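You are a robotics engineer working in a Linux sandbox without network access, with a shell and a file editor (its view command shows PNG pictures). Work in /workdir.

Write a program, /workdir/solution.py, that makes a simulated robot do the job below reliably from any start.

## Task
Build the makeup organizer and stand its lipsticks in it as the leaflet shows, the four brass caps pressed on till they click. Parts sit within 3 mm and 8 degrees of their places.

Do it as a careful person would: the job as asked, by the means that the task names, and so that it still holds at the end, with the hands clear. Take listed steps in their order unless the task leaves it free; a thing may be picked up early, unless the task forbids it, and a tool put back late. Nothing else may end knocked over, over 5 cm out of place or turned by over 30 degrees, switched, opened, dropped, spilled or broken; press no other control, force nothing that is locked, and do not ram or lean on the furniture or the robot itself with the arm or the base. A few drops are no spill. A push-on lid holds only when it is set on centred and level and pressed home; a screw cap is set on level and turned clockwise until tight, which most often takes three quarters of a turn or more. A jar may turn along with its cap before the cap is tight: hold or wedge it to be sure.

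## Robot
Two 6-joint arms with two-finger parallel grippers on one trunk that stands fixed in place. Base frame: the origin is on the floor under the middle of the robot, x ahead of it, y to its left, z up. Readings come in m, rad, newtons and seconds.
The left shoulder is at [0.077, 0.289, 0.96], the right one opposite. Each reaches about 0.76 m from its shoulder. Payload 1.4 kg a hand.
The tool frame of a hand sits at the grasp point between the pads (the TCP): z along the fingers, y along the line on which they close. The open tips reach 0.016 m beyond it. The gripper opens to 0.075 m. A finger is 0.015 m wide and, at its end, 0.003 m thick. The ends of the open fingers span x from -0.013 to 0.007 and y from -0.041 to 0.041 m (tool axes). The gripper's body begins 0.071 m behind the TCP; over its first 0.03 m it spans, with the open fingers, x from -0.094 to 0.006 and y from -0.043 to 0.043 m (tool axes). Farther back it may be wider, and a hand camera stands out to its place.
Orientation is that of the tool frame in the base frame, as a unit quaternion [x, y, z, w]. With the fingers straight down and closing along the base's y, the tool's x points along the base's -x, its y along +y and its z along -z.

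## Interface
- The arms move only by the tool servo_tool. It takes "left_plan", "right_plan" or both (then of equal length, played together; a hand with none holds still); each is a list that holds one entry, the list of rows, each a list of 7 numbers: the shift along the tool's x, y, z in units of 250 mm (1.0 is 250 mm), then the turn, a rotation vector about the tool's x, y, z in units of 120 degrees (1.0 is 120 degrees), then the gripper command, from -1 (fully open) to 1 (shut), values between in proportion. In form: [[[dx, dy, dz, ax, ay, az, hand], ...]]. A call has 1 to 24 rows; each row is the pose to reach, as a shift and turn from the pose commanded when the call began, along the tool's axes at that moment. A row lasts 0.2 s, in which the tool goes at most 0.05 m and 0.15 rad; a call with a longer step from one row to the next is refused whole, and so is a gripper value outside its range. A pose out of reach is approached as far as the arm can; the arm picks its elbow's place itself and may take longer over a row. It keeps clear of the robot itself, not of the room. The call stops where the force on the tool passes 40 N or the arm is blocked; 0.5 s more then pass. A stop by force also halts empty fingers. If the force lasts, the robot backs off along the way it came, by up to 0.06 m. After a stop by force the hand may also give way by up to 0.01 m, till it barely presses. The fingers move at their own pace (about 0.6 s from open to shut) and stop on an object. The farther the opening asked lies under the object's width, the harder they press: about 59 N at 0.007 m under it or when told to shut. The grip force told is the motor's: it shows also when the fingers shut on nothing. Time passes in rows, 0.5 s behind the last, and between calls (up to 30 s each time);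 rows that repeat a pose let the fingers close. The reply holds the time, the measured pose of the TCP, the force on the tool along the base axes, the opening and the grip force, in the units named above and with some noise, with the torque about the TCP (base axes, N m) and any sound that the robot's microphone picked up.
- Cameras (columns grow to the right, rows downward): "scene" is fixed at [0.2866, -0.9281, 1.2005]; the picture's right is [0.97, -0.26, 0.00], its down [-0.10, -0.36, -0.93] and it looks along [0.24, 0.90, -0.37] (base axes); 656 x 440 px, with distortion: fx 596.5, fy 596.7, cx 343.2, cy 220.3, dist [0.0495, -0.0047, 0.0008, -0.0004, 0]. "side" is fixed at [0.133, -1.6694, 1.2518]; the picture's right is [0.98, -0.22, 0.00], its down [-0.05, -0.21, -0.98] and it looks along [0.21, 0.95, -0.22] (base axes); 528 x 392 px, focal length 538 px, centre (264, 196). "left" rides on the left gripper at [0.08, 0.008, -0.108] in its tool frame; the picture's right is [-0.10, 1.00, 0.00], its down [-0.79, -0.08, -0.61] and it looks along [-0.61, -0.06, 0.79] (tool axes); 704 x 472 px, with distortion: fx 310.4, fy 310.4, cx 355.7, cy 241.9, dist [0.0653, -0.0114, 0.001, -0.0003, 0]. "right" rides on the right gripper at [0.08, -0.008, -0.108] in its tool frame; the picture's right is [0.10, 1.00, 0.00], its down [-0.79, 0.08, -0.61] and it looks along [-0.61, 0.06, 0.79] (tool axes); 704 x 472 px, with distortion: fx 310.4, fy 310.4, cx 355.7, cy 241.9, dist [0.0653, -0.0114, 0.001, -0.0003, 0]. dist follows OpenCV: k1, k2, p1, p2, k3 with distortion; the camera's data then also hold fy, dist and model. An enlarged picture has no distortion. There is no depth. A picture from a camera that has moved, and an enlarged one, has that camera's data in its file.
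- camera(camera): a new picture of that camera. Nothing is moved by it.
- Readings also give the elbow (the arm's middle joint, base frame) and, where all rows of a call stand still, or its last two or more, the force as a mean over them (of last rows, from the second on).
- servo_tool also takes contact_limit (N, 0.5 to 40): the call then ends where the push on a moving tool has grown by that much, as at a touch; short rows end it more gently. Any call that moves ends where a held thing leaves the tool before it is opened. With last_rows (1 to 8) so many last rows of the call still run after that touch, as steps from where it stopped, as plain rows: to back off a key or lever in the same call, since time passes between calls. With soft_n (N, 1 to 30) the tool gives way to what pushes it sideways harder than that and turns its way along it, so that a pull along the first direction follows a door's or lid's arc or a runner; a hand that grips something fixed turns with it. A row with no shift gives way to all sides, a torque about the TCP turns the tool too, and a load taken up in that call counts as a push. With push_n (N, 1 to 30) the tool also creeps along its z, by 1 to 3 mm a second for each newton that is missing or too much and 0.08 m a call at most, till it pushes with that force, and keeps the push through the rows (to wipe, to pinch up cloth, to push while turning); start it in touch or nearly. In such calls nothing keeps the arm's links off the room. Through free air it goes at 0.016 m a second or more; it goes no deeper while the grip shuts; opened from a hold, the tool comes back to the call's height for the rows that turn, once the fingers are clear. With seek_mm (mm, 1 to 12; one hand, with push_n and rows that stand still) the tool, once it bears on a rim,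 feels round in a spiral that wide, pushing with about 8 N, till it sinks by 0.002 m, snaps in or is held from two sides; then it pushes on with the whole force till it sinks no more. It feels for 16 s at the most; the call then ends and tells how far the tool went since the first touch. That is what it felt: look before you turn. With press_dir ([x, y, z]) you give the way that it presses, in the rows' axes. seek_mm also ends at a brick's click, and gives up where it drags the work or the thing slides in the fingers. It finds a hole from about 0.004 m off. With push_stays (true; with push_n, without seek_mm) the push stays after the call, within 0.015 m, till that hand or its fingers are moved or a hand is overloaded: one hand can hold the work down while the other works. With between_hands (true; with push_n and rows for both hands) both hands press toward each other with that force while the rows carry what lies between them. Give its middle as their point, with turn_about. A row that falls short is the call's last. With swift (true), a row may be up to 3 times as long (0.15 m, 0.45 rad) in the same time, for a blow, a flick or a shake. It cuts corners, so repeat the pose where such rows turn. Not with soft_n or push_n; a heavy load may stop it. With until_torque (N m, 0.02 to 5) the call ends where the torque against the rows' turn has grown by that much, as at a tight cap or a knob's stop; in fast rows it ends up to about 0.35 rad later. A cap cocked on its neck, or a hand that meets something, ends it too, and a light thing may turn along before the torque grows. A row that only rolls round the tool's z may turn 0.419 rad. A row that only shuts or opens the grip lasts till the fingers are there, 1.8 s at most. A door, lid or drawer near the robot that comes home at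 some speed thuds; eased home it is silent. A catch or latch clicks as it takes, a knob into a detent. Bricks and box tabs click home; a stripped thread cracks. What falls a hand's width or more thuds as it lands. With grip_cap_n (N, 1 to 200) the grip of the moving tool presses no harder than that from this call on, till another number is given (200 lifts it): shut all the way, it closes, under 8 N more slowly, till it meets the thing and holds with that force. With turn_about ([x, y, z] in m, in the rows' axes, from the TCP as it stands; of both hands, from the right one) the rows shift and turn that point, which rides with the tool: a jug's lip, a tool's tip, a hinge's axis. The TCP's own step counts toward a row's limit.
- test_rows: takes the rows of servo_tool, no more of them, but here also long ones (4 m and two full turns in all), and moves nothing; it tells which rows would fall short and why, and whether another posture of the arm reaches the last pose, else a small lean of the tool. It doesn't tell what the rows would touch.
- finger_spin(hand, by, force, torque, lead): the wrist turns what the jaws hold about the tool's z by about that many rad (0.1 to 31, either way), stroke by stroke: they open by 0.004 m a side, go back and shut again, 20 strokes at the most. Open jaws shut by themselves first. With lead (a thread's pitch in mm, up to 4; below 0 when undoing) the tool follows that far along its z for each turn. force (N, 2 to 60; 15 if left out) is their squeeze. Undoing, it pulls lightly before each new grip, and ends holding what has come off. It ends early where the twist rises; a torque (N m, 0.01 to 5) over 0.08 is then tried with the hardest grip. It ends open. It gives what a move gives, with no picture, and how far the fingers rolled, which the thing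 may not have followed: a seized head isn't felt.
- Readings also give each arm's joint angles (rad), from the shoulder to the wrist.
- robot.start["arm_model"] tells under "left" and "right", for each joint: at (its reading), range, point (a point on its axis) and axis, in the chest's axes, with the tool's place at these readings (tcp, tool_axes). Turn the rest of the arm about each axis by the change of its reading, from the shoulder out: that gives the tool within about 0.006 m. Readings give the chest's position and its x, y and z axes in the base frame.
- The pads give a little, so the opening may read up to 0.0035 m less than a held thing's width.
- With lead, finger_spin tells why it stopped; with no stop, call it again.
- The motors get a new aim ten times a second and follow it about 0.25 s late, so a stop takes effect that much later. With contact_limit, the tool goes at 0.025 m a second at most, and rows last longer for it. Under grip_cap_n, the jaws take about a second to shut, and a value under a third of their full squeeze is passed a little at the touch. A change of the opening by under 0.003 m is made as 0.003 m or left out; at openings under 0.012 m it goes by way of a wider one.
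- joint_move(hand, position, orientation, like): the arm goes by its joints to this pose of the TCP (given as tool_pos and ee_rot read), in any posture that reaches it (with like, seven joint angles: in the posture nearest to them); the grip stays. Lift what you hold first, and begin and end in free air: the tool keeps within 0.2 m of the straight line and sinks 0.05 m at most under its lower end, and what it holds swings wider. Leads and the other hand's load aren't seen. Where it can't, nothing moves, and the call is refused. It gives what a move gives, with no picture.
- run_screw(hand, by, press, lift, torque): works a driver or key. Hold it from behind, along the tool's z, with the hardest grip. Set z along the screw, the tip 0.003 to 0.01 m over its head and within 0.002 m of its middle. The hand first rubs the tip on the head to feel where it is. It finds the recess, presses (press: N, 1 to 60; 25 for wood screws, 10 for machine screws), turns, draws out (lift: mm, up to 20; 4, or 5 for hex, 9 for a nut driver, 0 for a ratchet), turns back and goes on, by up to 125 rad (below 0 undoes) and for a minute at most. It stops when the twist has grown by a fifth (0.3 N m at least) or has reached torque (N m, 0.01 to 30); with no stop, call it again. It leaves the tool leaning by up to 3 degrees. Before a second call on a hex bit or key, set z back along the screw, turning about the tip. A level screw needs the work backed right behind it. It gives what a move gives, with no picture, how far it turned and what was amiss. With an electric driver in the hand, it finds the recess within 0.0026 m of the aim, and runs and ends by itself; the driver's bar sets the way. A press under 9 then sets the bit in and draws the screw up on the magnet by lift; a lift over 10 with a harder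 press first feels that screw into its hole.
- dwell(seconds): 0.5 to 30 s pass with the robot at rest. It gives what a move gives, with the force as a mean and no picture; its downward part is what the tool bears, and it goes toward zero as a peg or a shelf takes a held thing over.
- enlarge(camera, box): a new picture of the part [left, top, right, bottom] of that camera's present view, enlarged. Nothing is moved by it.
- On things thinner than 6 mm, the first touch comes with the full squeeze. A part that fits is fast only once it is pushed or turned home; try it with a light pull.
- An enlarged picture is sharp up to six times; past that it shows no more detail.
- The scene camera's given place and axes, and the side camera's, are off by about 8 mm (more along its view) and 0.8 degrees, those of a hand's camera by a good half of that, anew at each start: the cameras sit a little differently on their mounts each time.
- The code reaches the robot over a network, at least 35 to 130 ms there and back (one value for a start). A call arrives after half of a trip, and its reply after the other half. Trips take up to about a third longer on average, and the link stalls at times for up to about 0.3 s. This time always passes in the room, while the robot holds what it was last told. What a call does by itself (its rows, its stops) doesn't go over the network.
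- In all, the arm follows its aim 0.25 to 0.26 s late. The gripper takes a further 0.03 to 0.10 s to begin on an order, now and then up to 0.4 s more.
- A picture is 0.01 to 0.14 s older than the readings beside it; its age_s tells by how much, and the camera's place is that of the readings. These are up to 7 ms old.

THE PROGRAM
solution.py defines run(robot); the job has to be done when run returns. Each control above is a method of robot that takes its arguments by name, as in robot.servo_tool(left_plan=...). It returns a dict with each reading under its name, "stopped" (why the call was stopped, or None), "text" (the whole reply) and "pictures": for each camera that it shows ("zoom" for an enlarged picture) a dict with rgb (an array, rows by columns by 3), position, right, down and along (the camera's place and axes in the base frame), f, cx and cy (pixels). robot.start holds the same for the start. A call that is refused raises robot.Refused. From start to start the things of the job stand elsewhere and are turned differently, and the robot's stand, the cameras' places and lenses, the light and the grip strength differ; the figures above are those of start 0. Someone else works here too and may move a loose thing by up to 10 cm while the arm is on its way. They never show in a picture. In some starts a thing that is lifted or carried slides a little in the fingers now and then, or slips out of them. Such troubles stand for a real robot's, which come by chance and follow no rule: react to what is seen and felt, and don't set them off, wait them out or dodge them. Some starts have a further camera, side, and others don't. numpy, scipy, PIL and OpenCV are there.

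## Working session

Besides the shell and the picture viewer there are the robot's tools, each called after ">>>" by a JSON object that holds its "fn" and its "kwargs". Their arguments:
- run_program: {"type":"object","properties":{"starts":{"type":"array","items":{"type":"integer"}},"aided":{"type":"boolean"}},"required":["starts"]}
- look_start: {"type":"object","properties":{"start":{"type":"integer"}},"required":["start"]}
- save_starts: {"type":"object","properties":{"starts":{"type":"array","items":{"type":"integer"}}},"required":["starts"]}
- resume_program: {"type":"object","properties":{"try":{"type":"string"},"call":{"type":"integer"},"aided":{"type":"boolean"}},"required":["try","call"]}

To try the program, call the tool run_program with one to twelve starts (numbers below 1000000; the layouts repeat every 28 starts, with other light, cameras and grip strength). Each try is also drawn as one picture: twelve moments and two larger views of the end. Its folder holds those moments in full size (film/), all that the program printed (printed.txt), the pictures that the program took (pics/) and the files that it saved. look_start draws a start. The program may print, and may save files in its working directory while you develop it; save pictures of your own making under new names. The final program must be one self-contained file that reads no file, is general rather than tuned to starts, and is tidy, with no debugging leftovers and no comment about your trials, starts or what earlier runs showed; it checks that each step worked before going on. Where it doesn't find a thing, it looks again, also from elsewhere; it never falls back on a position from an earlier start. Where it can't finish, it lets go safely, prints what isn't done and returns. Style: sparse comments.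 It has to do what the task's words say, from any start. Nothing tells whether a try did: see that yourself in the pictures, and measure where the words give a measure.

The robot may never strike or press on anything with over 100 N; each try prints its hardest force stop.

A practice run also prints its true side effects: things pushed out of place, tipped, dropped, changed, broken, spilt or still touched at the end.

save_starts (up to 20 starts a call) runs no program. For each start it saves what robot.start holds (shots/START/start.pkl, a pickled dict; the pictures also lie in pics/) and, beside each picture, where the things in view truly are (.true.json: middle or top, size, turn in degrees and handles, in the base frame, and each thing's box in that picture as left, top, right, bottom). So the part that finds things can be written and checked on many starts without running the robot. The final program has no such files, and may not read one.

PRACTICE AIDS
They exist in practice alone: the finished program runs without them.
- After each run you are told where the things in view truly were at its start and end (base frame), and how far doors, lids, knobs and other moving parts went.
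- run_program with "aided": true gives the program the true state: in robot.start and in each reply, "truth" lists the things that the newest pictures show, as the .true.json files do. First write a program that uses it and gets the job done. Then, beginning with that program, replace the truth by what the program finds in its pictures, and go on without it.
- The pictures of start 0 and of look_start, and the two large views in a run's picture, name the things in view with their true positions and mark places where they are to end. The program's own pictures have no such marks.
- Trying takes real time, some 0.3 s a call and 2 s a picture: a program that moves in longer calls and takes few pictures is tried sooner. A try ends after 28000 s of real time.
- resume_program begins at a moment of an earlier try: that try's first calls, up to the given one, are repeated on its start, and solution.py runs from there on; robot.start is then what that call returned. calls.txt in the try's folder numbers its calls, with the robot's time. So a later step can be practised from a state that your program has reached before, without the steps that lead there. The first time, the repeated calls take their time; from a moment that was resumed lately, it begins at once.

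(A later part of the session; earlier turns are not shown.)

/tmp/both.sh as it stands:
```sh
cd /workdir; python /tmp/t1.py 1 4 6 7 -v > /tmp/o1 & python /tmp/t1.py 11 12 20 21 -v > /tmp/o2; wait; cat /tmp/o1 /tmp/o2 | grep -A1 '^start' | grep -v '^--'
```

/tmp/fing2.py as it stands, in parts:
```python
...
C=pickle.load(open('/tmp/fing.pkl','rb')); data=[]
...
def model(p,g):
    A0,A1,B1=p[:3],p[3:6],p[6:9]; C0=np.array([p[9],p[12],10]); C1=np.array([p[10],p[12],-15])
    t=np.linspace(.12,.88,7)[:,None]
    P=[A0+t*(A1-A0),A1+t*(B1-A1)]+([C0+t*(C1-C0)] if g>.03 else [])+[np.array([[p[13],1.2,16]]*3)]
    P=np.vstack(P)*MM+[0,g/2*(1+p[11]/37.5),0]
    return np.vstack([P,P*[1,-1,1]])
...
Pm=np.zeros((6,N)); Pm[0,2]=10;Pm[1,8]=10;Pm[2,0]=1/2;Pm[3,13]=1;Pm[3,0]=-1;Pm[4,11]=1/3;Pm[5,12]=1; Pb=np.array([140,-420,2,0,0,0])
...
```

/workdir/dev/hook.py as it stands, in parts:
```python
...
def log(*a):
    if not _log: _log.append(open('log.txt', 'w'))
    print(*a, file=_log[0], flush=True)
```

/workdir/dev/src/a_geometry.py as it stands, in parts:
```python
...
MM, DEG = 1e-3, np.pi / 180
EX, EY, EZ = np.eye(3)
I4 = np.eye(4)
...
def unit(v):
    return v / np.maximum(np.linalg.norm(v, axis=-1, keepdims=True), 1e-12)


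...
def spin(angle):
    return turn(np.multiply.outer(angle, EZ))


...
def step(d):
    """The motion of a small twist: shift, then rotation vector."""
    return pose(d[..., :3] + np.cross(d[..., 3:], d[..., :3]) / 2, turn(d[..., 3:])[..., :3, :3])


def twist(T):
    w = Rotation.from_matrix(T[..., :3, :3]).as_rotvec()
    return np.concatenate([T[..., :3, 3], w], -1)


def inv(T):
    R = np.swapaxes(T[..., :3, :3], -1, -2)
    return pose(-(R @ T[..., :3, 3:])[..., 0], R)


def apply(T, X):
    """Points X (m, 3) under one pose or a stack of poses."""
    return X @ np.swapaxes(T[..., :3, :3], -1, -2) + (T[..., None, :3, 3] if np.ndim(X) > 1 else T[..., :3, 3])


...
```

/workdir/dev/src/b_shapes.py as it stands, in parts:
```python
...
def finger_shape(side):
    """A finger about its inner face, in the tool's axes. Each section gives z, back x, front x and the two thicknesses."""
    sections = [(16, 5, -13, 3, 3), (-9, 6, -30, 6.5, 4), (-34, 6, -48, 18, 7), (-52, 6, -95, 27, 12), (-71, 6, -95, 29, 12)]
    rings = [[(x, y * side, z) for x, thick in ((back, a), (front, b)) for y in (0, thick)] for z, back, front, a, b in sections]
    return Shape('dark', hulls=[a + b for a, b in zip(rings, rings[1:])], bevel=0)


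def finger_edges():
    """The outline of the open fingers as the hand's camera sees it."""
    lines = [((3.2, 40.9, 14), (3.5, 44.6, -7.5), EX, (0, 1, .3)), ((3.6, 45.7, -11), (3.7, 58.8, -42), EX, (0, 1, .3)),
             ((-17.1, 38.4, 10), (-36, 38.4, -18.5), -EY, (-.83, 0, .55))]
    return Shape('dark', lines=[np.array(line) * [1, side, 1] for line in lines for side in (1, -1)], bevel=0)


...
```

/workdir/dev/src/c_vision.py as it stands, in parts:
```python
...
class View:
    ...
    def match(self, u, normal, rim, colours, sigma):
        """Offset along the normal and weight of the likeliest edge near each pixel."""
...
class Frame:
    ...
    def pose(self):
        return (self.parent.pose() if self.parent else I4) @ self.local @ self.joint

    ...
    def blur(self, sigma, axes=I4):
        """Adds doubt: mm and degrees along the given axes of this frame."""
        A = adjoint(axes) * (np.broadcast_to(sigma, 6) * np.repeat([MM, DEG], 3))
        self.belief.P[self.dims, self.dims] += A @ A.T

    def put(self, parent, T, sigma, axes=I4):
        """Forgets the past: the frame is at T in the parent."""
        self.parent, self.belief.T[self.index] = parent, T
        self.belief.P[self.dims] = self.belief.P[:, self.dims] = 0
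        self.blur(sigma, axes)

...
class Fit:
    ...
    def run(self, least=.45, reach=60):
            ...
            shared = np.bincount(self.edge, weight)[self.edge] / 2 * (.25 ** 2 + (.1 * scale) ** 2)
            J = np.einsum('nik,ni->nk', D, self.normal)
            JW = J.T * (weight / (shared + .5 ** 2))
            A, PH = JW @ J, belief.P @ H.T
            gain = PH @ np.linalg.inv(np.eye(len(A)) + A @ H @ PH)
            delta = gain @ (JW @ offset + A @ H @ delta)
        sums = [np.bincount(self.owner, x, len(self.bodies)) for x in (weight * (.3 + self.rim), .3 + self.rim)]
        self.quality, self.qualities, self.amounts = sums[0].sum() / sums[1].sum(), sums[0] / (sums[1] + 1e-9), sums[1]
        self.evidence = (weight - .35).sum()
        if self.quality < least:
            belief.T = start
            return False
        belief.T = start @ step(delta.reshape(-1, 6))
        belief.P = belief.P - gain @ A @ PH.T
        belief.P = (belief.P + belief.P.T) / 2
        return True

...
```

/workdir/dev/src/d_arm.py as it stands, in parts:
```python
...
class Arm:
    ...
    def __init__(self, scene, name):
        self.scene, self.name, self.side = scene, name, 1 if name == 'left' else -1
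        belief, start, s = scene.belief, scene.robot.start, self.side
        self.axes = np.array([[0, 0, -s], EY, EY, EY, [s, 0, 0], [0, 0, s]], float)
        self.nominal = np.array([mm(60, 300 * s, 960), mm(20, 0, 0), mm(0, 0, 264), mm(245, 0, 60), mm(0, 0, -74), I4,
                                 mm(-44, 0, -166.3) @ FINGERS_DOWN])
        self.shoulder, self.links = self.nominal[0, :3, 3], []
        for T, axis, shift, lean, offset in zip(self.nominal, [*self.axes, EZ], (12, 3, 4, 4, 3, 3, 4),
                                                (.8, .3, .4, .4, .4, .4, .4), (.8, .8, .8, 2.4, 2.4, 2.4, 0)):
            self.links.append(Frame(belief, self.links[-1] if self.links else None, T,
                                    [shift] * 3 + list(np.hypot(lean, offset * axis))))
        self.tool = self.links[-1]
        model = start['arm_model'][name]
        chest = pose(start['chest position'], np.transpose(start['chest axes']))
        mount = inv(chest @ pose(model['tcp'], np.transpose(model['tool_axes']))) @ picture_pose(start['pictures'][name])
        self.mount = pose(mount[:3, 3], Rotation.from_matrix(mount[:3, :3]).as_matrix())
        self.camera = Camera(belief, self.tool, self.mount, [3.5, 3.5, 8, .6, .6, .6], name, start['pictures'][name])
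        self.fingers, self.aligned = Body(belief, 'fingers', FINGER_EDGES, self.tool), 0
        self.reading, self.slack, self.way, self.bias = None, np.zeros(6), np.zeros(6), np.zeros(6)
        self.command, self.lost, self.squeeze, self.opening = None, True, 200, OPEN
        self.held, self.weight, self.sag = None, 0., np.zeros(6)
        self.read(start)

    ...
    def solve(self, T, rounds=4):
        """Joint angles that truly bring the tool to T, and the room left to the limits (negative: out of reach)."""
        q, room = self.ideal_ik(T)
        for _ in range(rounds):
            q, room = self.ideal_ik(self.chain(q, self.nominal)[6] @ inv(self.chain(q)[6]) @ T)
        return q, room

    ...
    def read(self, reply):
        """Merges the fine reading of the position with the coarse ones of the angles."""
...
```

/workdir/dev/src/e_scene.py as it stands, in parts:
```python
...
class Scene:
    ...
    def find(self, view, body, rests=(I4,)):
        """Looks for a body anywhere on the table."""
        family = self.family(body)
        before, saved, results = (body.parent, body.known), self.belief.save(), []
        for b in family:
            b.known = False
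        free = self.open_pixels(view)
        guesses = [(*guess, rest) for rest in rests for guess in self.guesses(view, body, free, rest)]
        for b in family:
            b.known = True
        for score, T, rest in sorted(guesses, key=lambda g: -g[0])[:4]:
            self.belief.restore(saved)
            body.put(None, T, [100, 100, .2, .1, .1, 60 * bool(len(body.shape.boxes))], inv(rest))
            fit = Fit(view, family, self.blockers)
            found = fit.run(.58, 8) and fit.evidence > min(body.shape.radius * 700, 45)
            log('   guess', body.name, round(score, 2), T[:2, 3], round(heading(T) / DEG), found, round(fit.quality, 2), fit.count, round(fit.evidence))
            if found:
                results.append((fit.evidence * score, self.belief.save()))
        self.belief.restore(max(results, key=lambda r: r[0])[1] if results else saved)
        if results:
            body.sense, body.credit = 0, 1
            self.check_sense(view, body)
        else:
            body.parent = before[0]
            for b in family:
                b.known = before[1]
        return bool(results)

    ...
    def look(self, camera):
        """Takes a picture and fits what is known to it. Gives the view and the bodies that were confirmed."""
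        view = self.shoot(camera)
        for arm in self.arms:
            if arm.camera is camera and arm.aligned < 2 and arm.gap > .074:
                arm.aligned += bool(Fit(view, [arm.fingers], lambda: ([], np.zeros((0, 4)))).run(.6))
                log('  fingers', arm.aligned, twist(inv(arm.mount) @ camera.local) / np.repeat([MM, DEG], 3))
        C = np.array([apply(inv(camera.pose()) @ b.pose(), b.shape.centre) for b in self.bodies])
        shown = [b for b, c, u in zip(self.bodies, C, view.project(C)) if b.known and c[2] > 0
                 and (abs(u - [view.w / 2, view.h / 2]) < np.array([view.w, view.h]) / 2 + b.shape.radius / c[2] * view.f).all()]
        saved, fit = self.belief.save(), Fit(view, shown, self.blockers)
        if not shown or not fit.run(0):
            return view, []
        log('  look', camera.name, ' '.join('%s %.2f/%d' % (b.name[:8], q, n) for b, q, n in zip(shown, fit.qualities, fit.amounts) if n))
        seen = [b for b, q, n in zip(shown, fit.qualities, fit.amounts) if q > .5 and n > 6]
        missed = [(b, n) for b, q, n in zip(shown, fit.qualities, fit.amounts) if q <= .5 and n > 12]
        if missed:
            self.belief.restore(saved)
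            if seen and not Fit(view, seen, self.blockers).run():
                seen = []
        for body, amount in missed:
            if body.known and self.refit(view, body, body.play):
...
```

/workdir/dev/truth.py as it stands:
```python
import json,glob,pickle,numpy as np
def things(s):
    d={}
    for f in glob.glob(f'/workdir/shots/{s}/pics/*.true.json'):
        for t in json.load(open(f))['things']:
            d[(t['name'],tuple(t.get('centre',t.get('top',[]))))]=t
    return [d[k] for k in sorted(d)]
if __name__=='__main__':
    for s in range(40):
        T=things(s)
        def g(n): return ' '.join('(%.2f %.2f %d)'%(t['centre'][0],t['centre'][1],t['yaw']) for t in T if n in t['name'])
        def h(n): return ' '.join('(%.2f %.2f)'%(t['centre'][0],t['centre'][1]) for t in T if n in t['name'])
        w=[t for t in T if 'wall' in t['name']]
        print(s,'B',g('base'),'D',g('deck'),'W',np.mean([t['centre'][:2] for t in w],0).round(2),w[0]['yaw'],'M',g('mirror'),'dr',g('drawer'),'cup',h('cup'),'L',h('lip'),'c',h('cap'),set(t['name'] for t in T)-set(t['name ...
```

```bash
cd /workdir; cat >> /tmp/fing2.py <<'E'
# refine with the gradient matcher
def lines(p,g):
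    P=model(p,g); n=len(P)//2; k=n-3
    Q=P.reshape(2,n,3)[:,:k].reshape(2,-1,7,3); T=unit(Q[:,:,-1:]-Q[:,:,:1])+0*Q
    return Q.reshape(-1,3),T.reshape(-1,3)
def proj(k,p,e,j):
    M,L=data[k]; B=inv(M@step(e*np.repeat([MM,DEG],3))); _,f,c,g=L[j]; P,T=lines(p,g)
    X=apply(B,P); Y=apply(B,P+T*MM); u=f*X[:,:2]/X[:,2:]+c
    return u,unit(f*Y[:,:2]/Y[:,2:]+c-u)[:,::-1]*[1,-1]
class V(View):
    def __init__(s,im): s.image=im.astype(np.float32)
for it in range(8):
    A=Pm.T@Pm; b=Pm.T@(Pb-Pm@x); rs=[]
    for k in range(len(data)):
        idx=np.r_[:14,14+6*k:20+6*k]; z=x[idx]
        for j in range(len(data[k][1])):
            if good[k]<.5: continue
            u,n=proj(k,z[:14],z[14:],j); off,w=V(C[k][1][j][0]).match(u,n,np.zeros(len(u),bool),np.zeros(len(u),int),1.5)
            J=np.array([((proj(k,(z+d)[:14],(z+d)[14:],j)[0]-u)*n).sum(1)/.01 for d in np.eye(20)*.01]).T
            w=w/.3**2/(1+(off/.6)**2); A[np.ix_(idx,idx)]+=J.T@(J*w[:,None]); b[idx]+=J.T@(w*off); rs+=list(off[w>2])
        W=1/np.array([3,3,7,.5,.5,.5])**2; A[idx[14:],idx[14:]]+=W; b[idx[14:]]-=W*z[14:]
    x=x+np.linalg.solve(A+np.eye(N)*1e-3,b); E=x[14:].reshape(-1,6)
print('REFINED',x[:14],'\n  mount mean',E[good>.5].mean(0),'sd',E[good>.5].std(0),'rms',np.std(rs)); print(E[:6]); print(lines(x[:14],.075)[0][[0,6,7,13,14,20]]*1e3)
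E
python /tmp/fing2.py | sed -n '/REFINED/,$p'
```

```text
REFINED [  8.48   0.76  14.     8.74   6.13 -15.89   8.91  16.91 -42.    -3.39 -22.58  -1.45  -0.83   8.48] 
  mount mean [-0.11  0.2   0.82 -0.01  0.06  0.03] sd [2.44 2.72 5.74 0.25 0.24 0.28] rms 0.1910060751198342
[[ -3.28  -2.4   -4.25  -0.34   0.06   0.18]
 [  2.49  -6.68  -5.08  -0.21  -0.52  -0.16]
 [ -1.14  -2.98 -11.68  -0.07  -0.08  -0.1 ]
 [  1.46   0.5    2.28  -0.32   0.16  -0.48]
 [ -0.45   4.58   6.05  -0.08   0.1   -0.27]
 [  0.27   4.75   2.21   0.07  -0.3    0.47]]
[[  8.51  37.45  10.41]
 [  8.71  41.53 -12.31]
 [  8.76  43.47 -19.03]
 [  8.89  51.66 -38.87]
 [ -5.7   35.22   7.  ]
 [-20.28  35.22 -12.  ]]
```

```bash
cd /workdir; sed -i 's|^# refine with.*|Pm[4,11]=30|' /tmp/fing2.py; python /tmp/fing2.py | sed -n '/REFINED/,$p'
```

```text
REFINED [  6.02   1.73  14.     6.23   6.26 -12.17   6.44  18.55 -42.   -11.48 -28.76  -0.    -0.7    6.02] 
  mount mean [-0.19  0.09  0.39  0.    0.09  0.02] sd [2.5  2.82 5.95 0.25 0.24 0.28] rms 0.15908985664870834
[[ -3.16  -2.59  -4.92  -0.33   0.07   0.18]
 [  2.34  -6.99  -5.76  -0.17  -0.53  -0.16]
 [ -1.03  -3.24 -12.42  -0.08  -0.03  -0.12]
 [  1.27   0.45   1.95  -0.28   0.15  -0.49]
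 [ -0.24   4.76   5.83  -0.01   0.12  -0.27]
 [ -0.02   4.82   1.89   0.09  -0.29   0.47]]
[[  6.05  39.77  10.86]
 [  6.21  43.22  -9.03]
 [  6.26  45.23 -15.75]
 [  6.41  54.58 -38.42]
 [-13.56  36.8    7.  ]
 [-26.68  36.8  -12.  ]]
```

```bash
cd /workdir; python - <<'E'
p='/workdir/dev/src/b_shapes.py'; s=open(p).read()
s=s.replace("[(16, 5, -13, 3, 3), (-9, 6, -30, 6.5, 4), (-34, 6, -48, 18, 7), (-52, 6, -95, 27, 12), (-71, 6, -95, 29, 12)]","[(16, 7, -9, 3, 3), (-11, 7, -27, 6.3, 4), (-34, 7, -45, 16, 7), (-52, 7, -95, 25, 12), (-71, 7, -95, 29, 12)]")
s=s.replace('''[((3.2, 40.9, 14), (3.5, 44.6, -7.5), EX, (0, 1, .3)), ((3.6, 45.7, -11), (3.7, 58.8, -42), EX, (0, 1, .3)),
             ((-17.1, 38.4, 10), (-36, 38.4, -18.5), -EY, (-.83, 0, .55))]''','''[((6.05, 39.6, 11.85), (6.2, 43.4, -10), EX, (0, 1, .3)), ((6.25, 44.8, -14.7), (6.4, 55, -39.4), EX, (0, 1, .3)),
             ((-12.9, 36.8, 8), (-27.4, 36.8, -13), -EY, (-.82, 0, .57))]''')
open(p,'w').write(s)
p='/workdir/dev/src/d_arm.py'; s=open(p).read()
s=s.replace("        self.reading, self.slack,","        self.fingers.blur([.4, .4, .4, 1, 1, 1])\n        self.reading, self.slack,")
s=s.replace("[3.5, 3.5, 8, .6, .6, .6], name","[3.5, 3.5, 7, .5, .5, .5], name")
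open(p,'w').write(s)
p='/workdir/dev/src/c_vision.py'; s=open(p).read()
s=s.replace("        self.evidence = (weight","        self.surprise = np.sqrt(delta @ np.linalg.lstsq(belief.P + 1e-14 * np.eye(len(delta)), delta, rcond=None)[0])\n        self.evidence = (weight")
open(p,'w').write(s)
p='/workdir/dev/src/e_scene.py'; s=open(p).read()
s=s.replace("log('  look', camera.name, ","log('  look', camera.name, 'surprise %.1f' % fit.surprise, ")
open(p,'w').write(s)
E
bash /tmp/both.sh | cut -c1-150; cat /tmp/o1 /tmp/o2 | grep -E 'fingers|missed|refit|leaflet.*True|^start|look' | sed -E 's/(surprise [0-9.]+).*/\1/; s/surprise//' | cut -c1-80 | tr '\n' ';' | sed 's/time/\n/g'
```

```text
start 1 time 33.6
base [-42  14   1] 2; deck [-48  16   0] 2; drawer [-46  11   1] 0; drawer [-49  13   0] 1; leaflet [0.69 0.13] -93; wall rack [ 0.45 -0.11] -86; mirr
start 4 time 28.5
base [24  2  1] 0; deck [25  3 -1] 0; drawer [25  3  1] 0; drawer [25  5  1] 0; leaflet [ 0.78 -0.08] -91; wall rack [ 0.5  -0.28] -97; mirror rack [ 
start 6 time 39.9
base [-15  13   1] 1; deck [-23  14   0] 1; drawer [-22  10   1] 1; drawer [-16  11   0] 1; leaflet [ 0.79 -0.01] -88; wall rack [ 0.47 -0.26] -70; mi
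start 7 time 33.6
base [-12  13   1] 0; deck [-12  13   0] 1; drawer [-12  14   1] 0; drawer [-12  14   1] 0; leaflet [0.73 0.1 ] -96; wall rack [ 0.46 -0.04] -86; mirr
start 11 time 33.2
base [11 15  1] -1; deck [14 15  0] -1; drawer [15 20  0] 0; drawer [12 17  1] 0; leaflet [0.64 0.33] -87; wall rack [0.42 0.05] -124; mirror rack [ 0
start 12 time 30.3
base [-16 -11   1] 0; deck [-14 -12   0] -1; drawer [-12 -10   1] -1; drawer [-10  -7   1] 0; leaflet [0.82 0.04] -93; wall rack [ 0.48 -0.07] -93; mi
start 20 time 34.5
base [-8 10  1] 2; deck [-16  12   0] 1; drawer [-16   7   0] 1; drawer [-11   6   1] 2; leaflet [0.78 0.09] -85; wall rack [ 0.54 -0.29] -94; mirror 
start 21 time 38.0
base [16  6  1] -1; deck [18  6 -1] -1; drawer [19  9  1] -1; drawer [20  7  1] 0; leaflet [ 0.72 -0.01] -84; wall rack [ 0.49 -0.29] -97; mirror rack
  fingers 1 [-2.65 -1.78 -4.85  0.01 -0.11  0.05];  look left  4.9;   guess leaflet 0.57 [0.7  0.16] -109 True 0.77 121 51;  look left  10.8;  look left  10.1;  fingers 1 [ 0.94 -5.99 -5.82  0.19 -0.01 -0.06];  look right  7.7;   refit short divider;  look right  12.5;  look right  7.7;  look right  8.8;   refit leaflet;  look scene  6.6;   refit leaflet;   refit wall rack;start 1 
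 33.6;  fingers 1 [ -0.87  -2.79 -12.34   0.1   -0.06  -0.01];  look left  4.9;   guess leaflet 0.63 [ 0.77 -0.04] -85 True 0.83 128 65;  look left  8.7;  look left  7.0;  fingers 1 [ 1.46  0.95  1.81 -0.09  0.06 -0.09];  look right  6.7;  look right  8.8;  look right  8.5;   refit leaflet;  look right  6.6;  look scene  5.4;start 4 
 28.5;  fingers 1 [ 0.15  4.43  5.64 -0.16 -0.   -0.03];  look left  5.1;  look left  2.3;  look left  2.9;  fingers 1 [-0.94  4.37  1.55 -0.19 -0.01  0.04];  look right  8.6;  look right  6.7;  look right  10.3;  look right  8.5;  look scene  3.3;   guess leaflet 0.87 [ 0.8  -0.05] -74 True 0.78 216 100;   guess leaflet 0.67 [ 0.82 -0.02] -115 True 0.63 222 71;start 6 
 39.9;  fingers 1 [-4.43 -2.57 -4.93  0.18 -0.22  0.06];  look left  3.7;   guess leaflet 0.88 [0.74 0.11] -101 True 0.82 147 70;  look left  8.6;  look left  8.5;  fingers 1 [-0.38  0.17 -8.37  0.03 -0.02 -0.03];  look right  5.7;  look right  6.2;  look right  3.1;  look right  10.5;   refit leaflet;  look scene  4.9;   refit leaflet;start 7 
 33.6;  fingers 1 [-1.89 -1.59  2.65  0.1  -0.12  0.06];  look left  7.4;  look left  2.0;   guess leaflet 0.86 [0.78 0.1 ] -81 True 0.71 156 57;   guess leaflet 0.83 [0.63 0.31] -81 True 0.96 124 75;  look left  7.8;  fingers 1 [-2.51  0.89 -9.13 -0.02 -0.14 -0.02];  look right  6.6;  look right  7.9;   missed cap 0;  look right  3.5;   missed cap 0;  look scene  10.7;start 11 
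 33.2;  fingers 1 [-3.91 -5.41  6.9   0.19 -0.21  0.  ];  look left  4.3;  look left  3.1;   guess leaflet 1.0 [0.78 0.05] -93 True 0.91 182 104;  look left  5.2;  fingers 1 [ 3.69 -3.63  1.81  0.1   0.24 -0.02];  look right  9.1;  look right  9.0;  look right  6.0;  look right  8.5;  look scene  3.0;start 12 
 30.3;  fingers 1 [-1.49 -2.05 -2.67  0.08 -0.02  0.09];  look left  6.5;   guess leaflet 0.8 [0.78 0.12] -95 True 0.86 119 61;  look left  5.4;  look left  8.0;  fingers 1 [ 1.62  0.58  8.87 -0.1   0.07 -0.12];  look right  8.4;  look right  6.3;  look right  11.6;  look right  7.2;  look scene  3.7;start 20 
 34.5;  fingers 1 [-2.42 -0.84  8.53 -0.03 -0.13 -0.05];  look left  3.5;  look left  1.8;  look left  6.1;   guess leaflet 1.0 [0.7  0.05] -74 True 0.97 95 59;  fingers 1 [-0.15  4.46 -1.23 -0.2   0.05 -0.08];  look right  5.5;  look right  7.5;   refit drawer;  look right  7.6;   refit leaflet;  look right  6.5;   refit cap;   missed cap 1;  look scene  4.3;start 21 
 38.0;
```

```bash
cd /workdir; python - <<'E'
p='/workdir/dev/src/e_scene.py'; s=open(p).read()
s=s.replace("if b.known and c[2] > 0\n","if b.known and c[2] > 0 and b is not self.leaflet\n")
s=s.replace("            body.put(None, T, [100, 100, .2, .1, .1, 60 * bool(len(body.shape.boxes))], inv(rest))\n","            lean = 30 if body is self.leaflet else 1\n            body.put(None, T, [100, 100, .2 * lean, .1 * lean, .1 * lean, 60 * bool(len(body.shape.boxes))], inv(rest))\n")
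open(p,'w').write(s)
s=open('/tmp/t1.py').read()
s+='''    X=[];Y=[]
    for b in [S.base,S.deck,S.cup,S.mirror,S.long]+S.lipsticks:
        if b.known: X.append(apply(b.pose(),b.shape.centre)); Y.append([t for t in tr if key[b.name] in t['name']][0]['centre'])
    X=np.array(X);Y=np.array(Y); a=(X-X.mean(0))[:,:2]@[1,1j]; b=(Y-Y.mean(0))[:,:2]@[1,1j]; G=pose(Y.mean(0)*[1,1,0])@spin(np.angle((b*a.conj()).sum()))@pose(-X.mean(0)*[1,1,0])
    print('ALIGN rms',((apply(G,X)-Y)*1e3).std(0),'leaflet z/lean',S.leaflet.pose()[2,3].round(3),np.arcsin(S.leaflet.pose()[2,1]).round(2))
    for a in S.arms: print('ALIGN',a.name,*[(twist(inv(T)@(G if k==0 else I4)@l.local)/np.repeat([MM,DEG],3)).round(1 if k>2 else 1) for k,(T,l) in enumerate(zip(a.nominal,a.links)) if k<5])
'''
open('/tmp/t1.py','w').write(s)
E
bash /tmp/both.sh | cut -c1-100; cat /tmp/o1 /tmp/o2 | grep -E 'missed|refit|^start|look' | sed -E 's/(surprise [0-9.]+).*/\1/; s/surprise//;s/look//' | cut -c1-80 | tr '\n' ';' | sed 's/time/\n/g'; cat /tmp/o1 /tmp/o2 | grep ALIGN | sed 's/  */ /g'
```

```text
start 1 time 33.6
base [-13  -9   1] 1; deck [-18  -8   0] 1; drawer [-16 -11   1] 0; drawer [-18  -9   0] 1; leaflet 
start 4 time 32.3
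base [15  2  1] 0; deck [14  2  0] 1; drawer [15  3  1] 0; drawer [15  6  1] -1; leaflet [ 0.77 -0.0
start 6 time 29.6
base [11 40  1] 2; deck [-5 41  0] 2; drawer [-3 35  1] 2; drawer [ 8 33  1] 2; leaflet [0.8  0.02] 
start 7 time 16.7
base [1 3 1] 0; deck [-1  3  0] 1; drawer [0 4 1] 0; drawer [0 4 1] 0; leaflet [0.73 0.1 ] -97; wall
start 11 time 33.0
base [ 8 11  1] -1; deck [ 9 11  0] 0; drawer [10 14  0] 0; drawer [ 8 12  1] 0; leaflet [0.64 0.33]
start 12 time 31.1
base [-11 -13   1] 0; deck [-11 -13   0] 0; drawer [ -9 -11   1] -1; drawer [ -8 -10   1] 0; leaflet
start 20 time 24.7
base [  2 -15   1] 0; deck [  3 -14   0] 0; drawer [  3 -13   1] 0; drawer [  3 -14   1] 1; leaflet 
start 21 time 21.7
base [ 2 24  1] 0; deck [ 1 25  0] 1; drawer [ 2 26  1] 0; drawer [ 3 28  1] -2; leaflet [0.69 0.03]
   left  4.9;   left  4.8;   left  10.2;   right  7.4;   right  6.5;   right  4.5;   right  4.8;   scene  5.0;   refit wall rack;   refit cup;start 1 
 33.6;   left  5.0;   left  6.2;   left  7.0;   right  7.7;   right  8.5;   right  4.6;   right  5.9;   scene  5.9;   refit drawer;   refit drawer;start 4 
 32.3;   left  3.9;   left  2.5;   left  6.0;   right  8.8;   right  7.2;   right  11.4;   right  9.8;   scene  4.5;start 6 
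 29.6;   left  3.9;   left  3.6;   left  8.6;   right  6.4;   right  4.6;   right  2.7;   right  4.5;   scene  5.3;start 7 
 16.7;   left  7.4;   left  2.0;   left  4.3;   refit mirror rack;   right  4.5;   right  6.1;   missed cap 0;   right  4.4;   missed cap 1;   scene  7.8;start 11 
 33.0;   left  3.8;   left  3.0;   left  4.8;   right  8.1;   right  6.7;   right  4.2;   right  8.2;   scene  2.2;start 12 
 31.1;   left  6.3;   left  2.3;   left  7.7;   refit drawer;   refit drawer;   right  10.4;   right  8.3;   right  6.2;   right  8.6;   scene  3.2;start 20 
 24.7;   left  4.2;   left  11.0;   left  9.5;   refit drawer;   right  7.7;   refit drawer;   refit drawer;   refit cap;   right  8.5;   right  5.6;   right  4.9;   missed cap 1;   scene  3.8;start 21 
 21.7;ALIGN rms [0.39 0.55 0.59] leaflet z/lean 0.747 -0.53
ALIGN left [25.7 -0.4 -2. -0.4 -0.4 0.3] [-0.3 -0.4 -0.2 0. 1.1 0.1] [ 3.6 -0.8 -4.8 0.2 0.1 -0.2] [-2.3 -0.8 2.2 0. 6.4 0.2] [-1.1 -0.1 1.6 0.9 0.2 0. ]
ALIGN right [-0.5 2.8 -2.7 -0.3 -0.6 0.1] [-0.1 -0.1 -0.1 0.1 0.4 0.1] [ 1.9 -0.1 -1. 0.1 -0.1 -0.4] [-0.6 -0.1 0.8 0.2 1. -0.2] [-0.3 -0.1 0.9 0.5 0. -0.1]
ALIGN rms [0.31 0.52 0.63] leaflet z/lean 0.747 -0.53
ALIGN left [-7.1 3. 3.4 0.1 -0.1 -1.1] [ 1. 0.3 0.2 -0.1 -0.1 -0.1] [ 2.9 0.7 1.4 -0.1 -0.4 0.3] [ 1.2 0.8 0.5 -0.1 -0.6 0.1] [ 0.4 0.7 0.3 1. -0. 0. ]
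ALIGN right [-7.1 3.1 -2.3 -0. -0.7 0.3] [ 0.3 0.1 -0.1 0.1 0.4 0.1] [ 2.5 0.2 -0.7 0.1 -0.2 -0.2] [-0.2 0.2 1. 0. -0.1 -0.2] [-0.2 0.2 0.7 -0.3 0. -0. ]
ALIGN rms [0.43 0.47 0.55] leaflet z/lean 0.755 -0.51
ALIGN left [13.2 -0.7 -0.3 -0.4 -0.6 -1.5] [-0.1 -0.2 -0.3 -0.1 1. 0. ] [ 1.5 -1. -0.3 -0.1 0.2 0.4] [ 0.1 -1.1 0.7 -0.1 3.4 0. ] [-0.7 -0.3 1.8 2.3 -0. 0.1]
ALIGN right [10.8 -0.8 -2. 0.2 -0.9 -1.7] [ 0.1 0.6 -0.1 0.1 0.9 0.1] [ 2.4 0.4 -0.2 -0.3 0.3 0.1] [-1. 0.6 -0. 0.4 3.1 -0.5] [-0.9 0.9 0.7 4. 0.1 -0.1]
ALIGN rms [0.17 0.22 0.55] leaflet z/lean 0.755 -0.54
ALIGN left [ 0.1 0.9 -1.8 -0.1 -0.7 0.2] [-0.4 -0.5 -0.1 0.1 0.5 0. ] [ 3.1 -0.9 -0.6 0.2 -0.1 -0. ] [ 1.7 -0.9 0.1 -0.2 1.1 -0. ] [-0.8 -1. 0.9 -0.3 -0. -0.1]
ALIGN right [-13.9 -2.3 -1.9 -0.3 -0.2 0.2] [-0. -0.1 -0.1 0.1 0.1 0. ] [ 1.9 -0.2 -0.2 0. -0.4 0. ] [-1.1 -0.2 0.6 0.1 -1.8 -0.2] [-0.9 -0.1 0.7 0.1 -0.1 -0.2]
ALIGN rms [0.4 0.32 0.51] leaflet z/lean 0.745 -0.51
ALIGN left [ 1.7 -1.3 -3.1 -0.1 -0.8 -0.1] [-0.7 -0.4 -0.1 0. 0.4 -0. ] [ 2.5 -0.8 -0.4 0.1 -0. -0.1] [-1. -0.8 0.8 -0.1 1.4 0.2] [-1. -0.4 0.7 1.5 0. 0.1]
ALIGN right [ 3. -4.5 -2.5 -0.4 -0.8 0.1] [-0.1 -0.2 -0.1 0.1 0.5 -0. ] [ 2.1 -0.3 -0.7 0.1 0.1 -0.3] [-0.6 -0.3 0.5 0.2 1.8 -0.2] [-0.5 -0.2 0.6 2. 0. -0.2]
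ALIGN rms [0.38 0.64 0.48] leaflet z/lean 0.745 -0.51
ALIGN left [16.2 3.8 -2.3 0.4 -0.7 1. ] [-0.4 -0.4 -0.1 0.1 0.9 0.1] [ 2. -0.7 -1.2 0.3 0.2 -0. ] [-1.9 -0.6 1.3 -0.1 3.8 0. ] [-1.2 0.3 1.2 -4.5 0.1 0.1]
ALIGN right [-0.8 -0.3 -2.5 0.1 -0.7 -0.2] [-0.1 0.1 -0.1 -0. 0.6 -0. ] [ 2.8 0.2 0.4 -0.1 0. -0. ] [-1.1 0.2 0.2 0.1 1.2 0. ] [-1.4 0.2 0.3 0.1 0. 0.1]
ALIGN rms [0.28 0.5 0.63] leaflet z/lean 0.746 -0.47
ALIGN left [-11.4 1. 0.1 0.3 -0.8 -0.1] [ 0. -0.4 0. -0.1 0.3 -0. ] [ 3.5 -0.4 -0.8 -0.3 -0.5 0.3] [ 0.8 -0.4 0.6 -0.1 -0.9 0.1] [ 0.4 0.5 0.8 -1.6 0. 0.1]
ALIGN right [ 0. -0.1 -3. -0.1 -1.3 0. ] [ 0.3 1. -0.1 0.1 0.5 0. ] [ 1.3 1.4 0.3 -0.1 0.1 -0. ] [ 2. 1.5 -0.3 0.4 0.9 -0.5] [-0.7 0.9 0.3 0.4 0. -0.3]
ALIGN rms [0.68 0.48 0.47] leaflet z/lean 0.758 -0.52
ALIGN left [-0.3 -0.8 1.4 -0.2 -1.3 1.1] [0.5 0.8 0.1 0.4 1.2 0.1] [ 5.5 1. -0.2 0.3 0. -0.2] [-0.1 0.9 -0.1 -0.1 0.9 -0.1] [-0.6 1.6 0.6 -3.4 0.1 0.1]
ALIGN right [-12.1 -6.5 -3.4 0.1 -0.4 0.3] [-0.2 -0. -0.2 0.1 0.2 0. ] [ 3.3 -0. 0.5 0. -0.5 -0.2] [-1.2 -0. 0.9 0.1 -2.1 -0.2] [-0.8 -0.1 1. -0.1 -0.1 -0.1]
```

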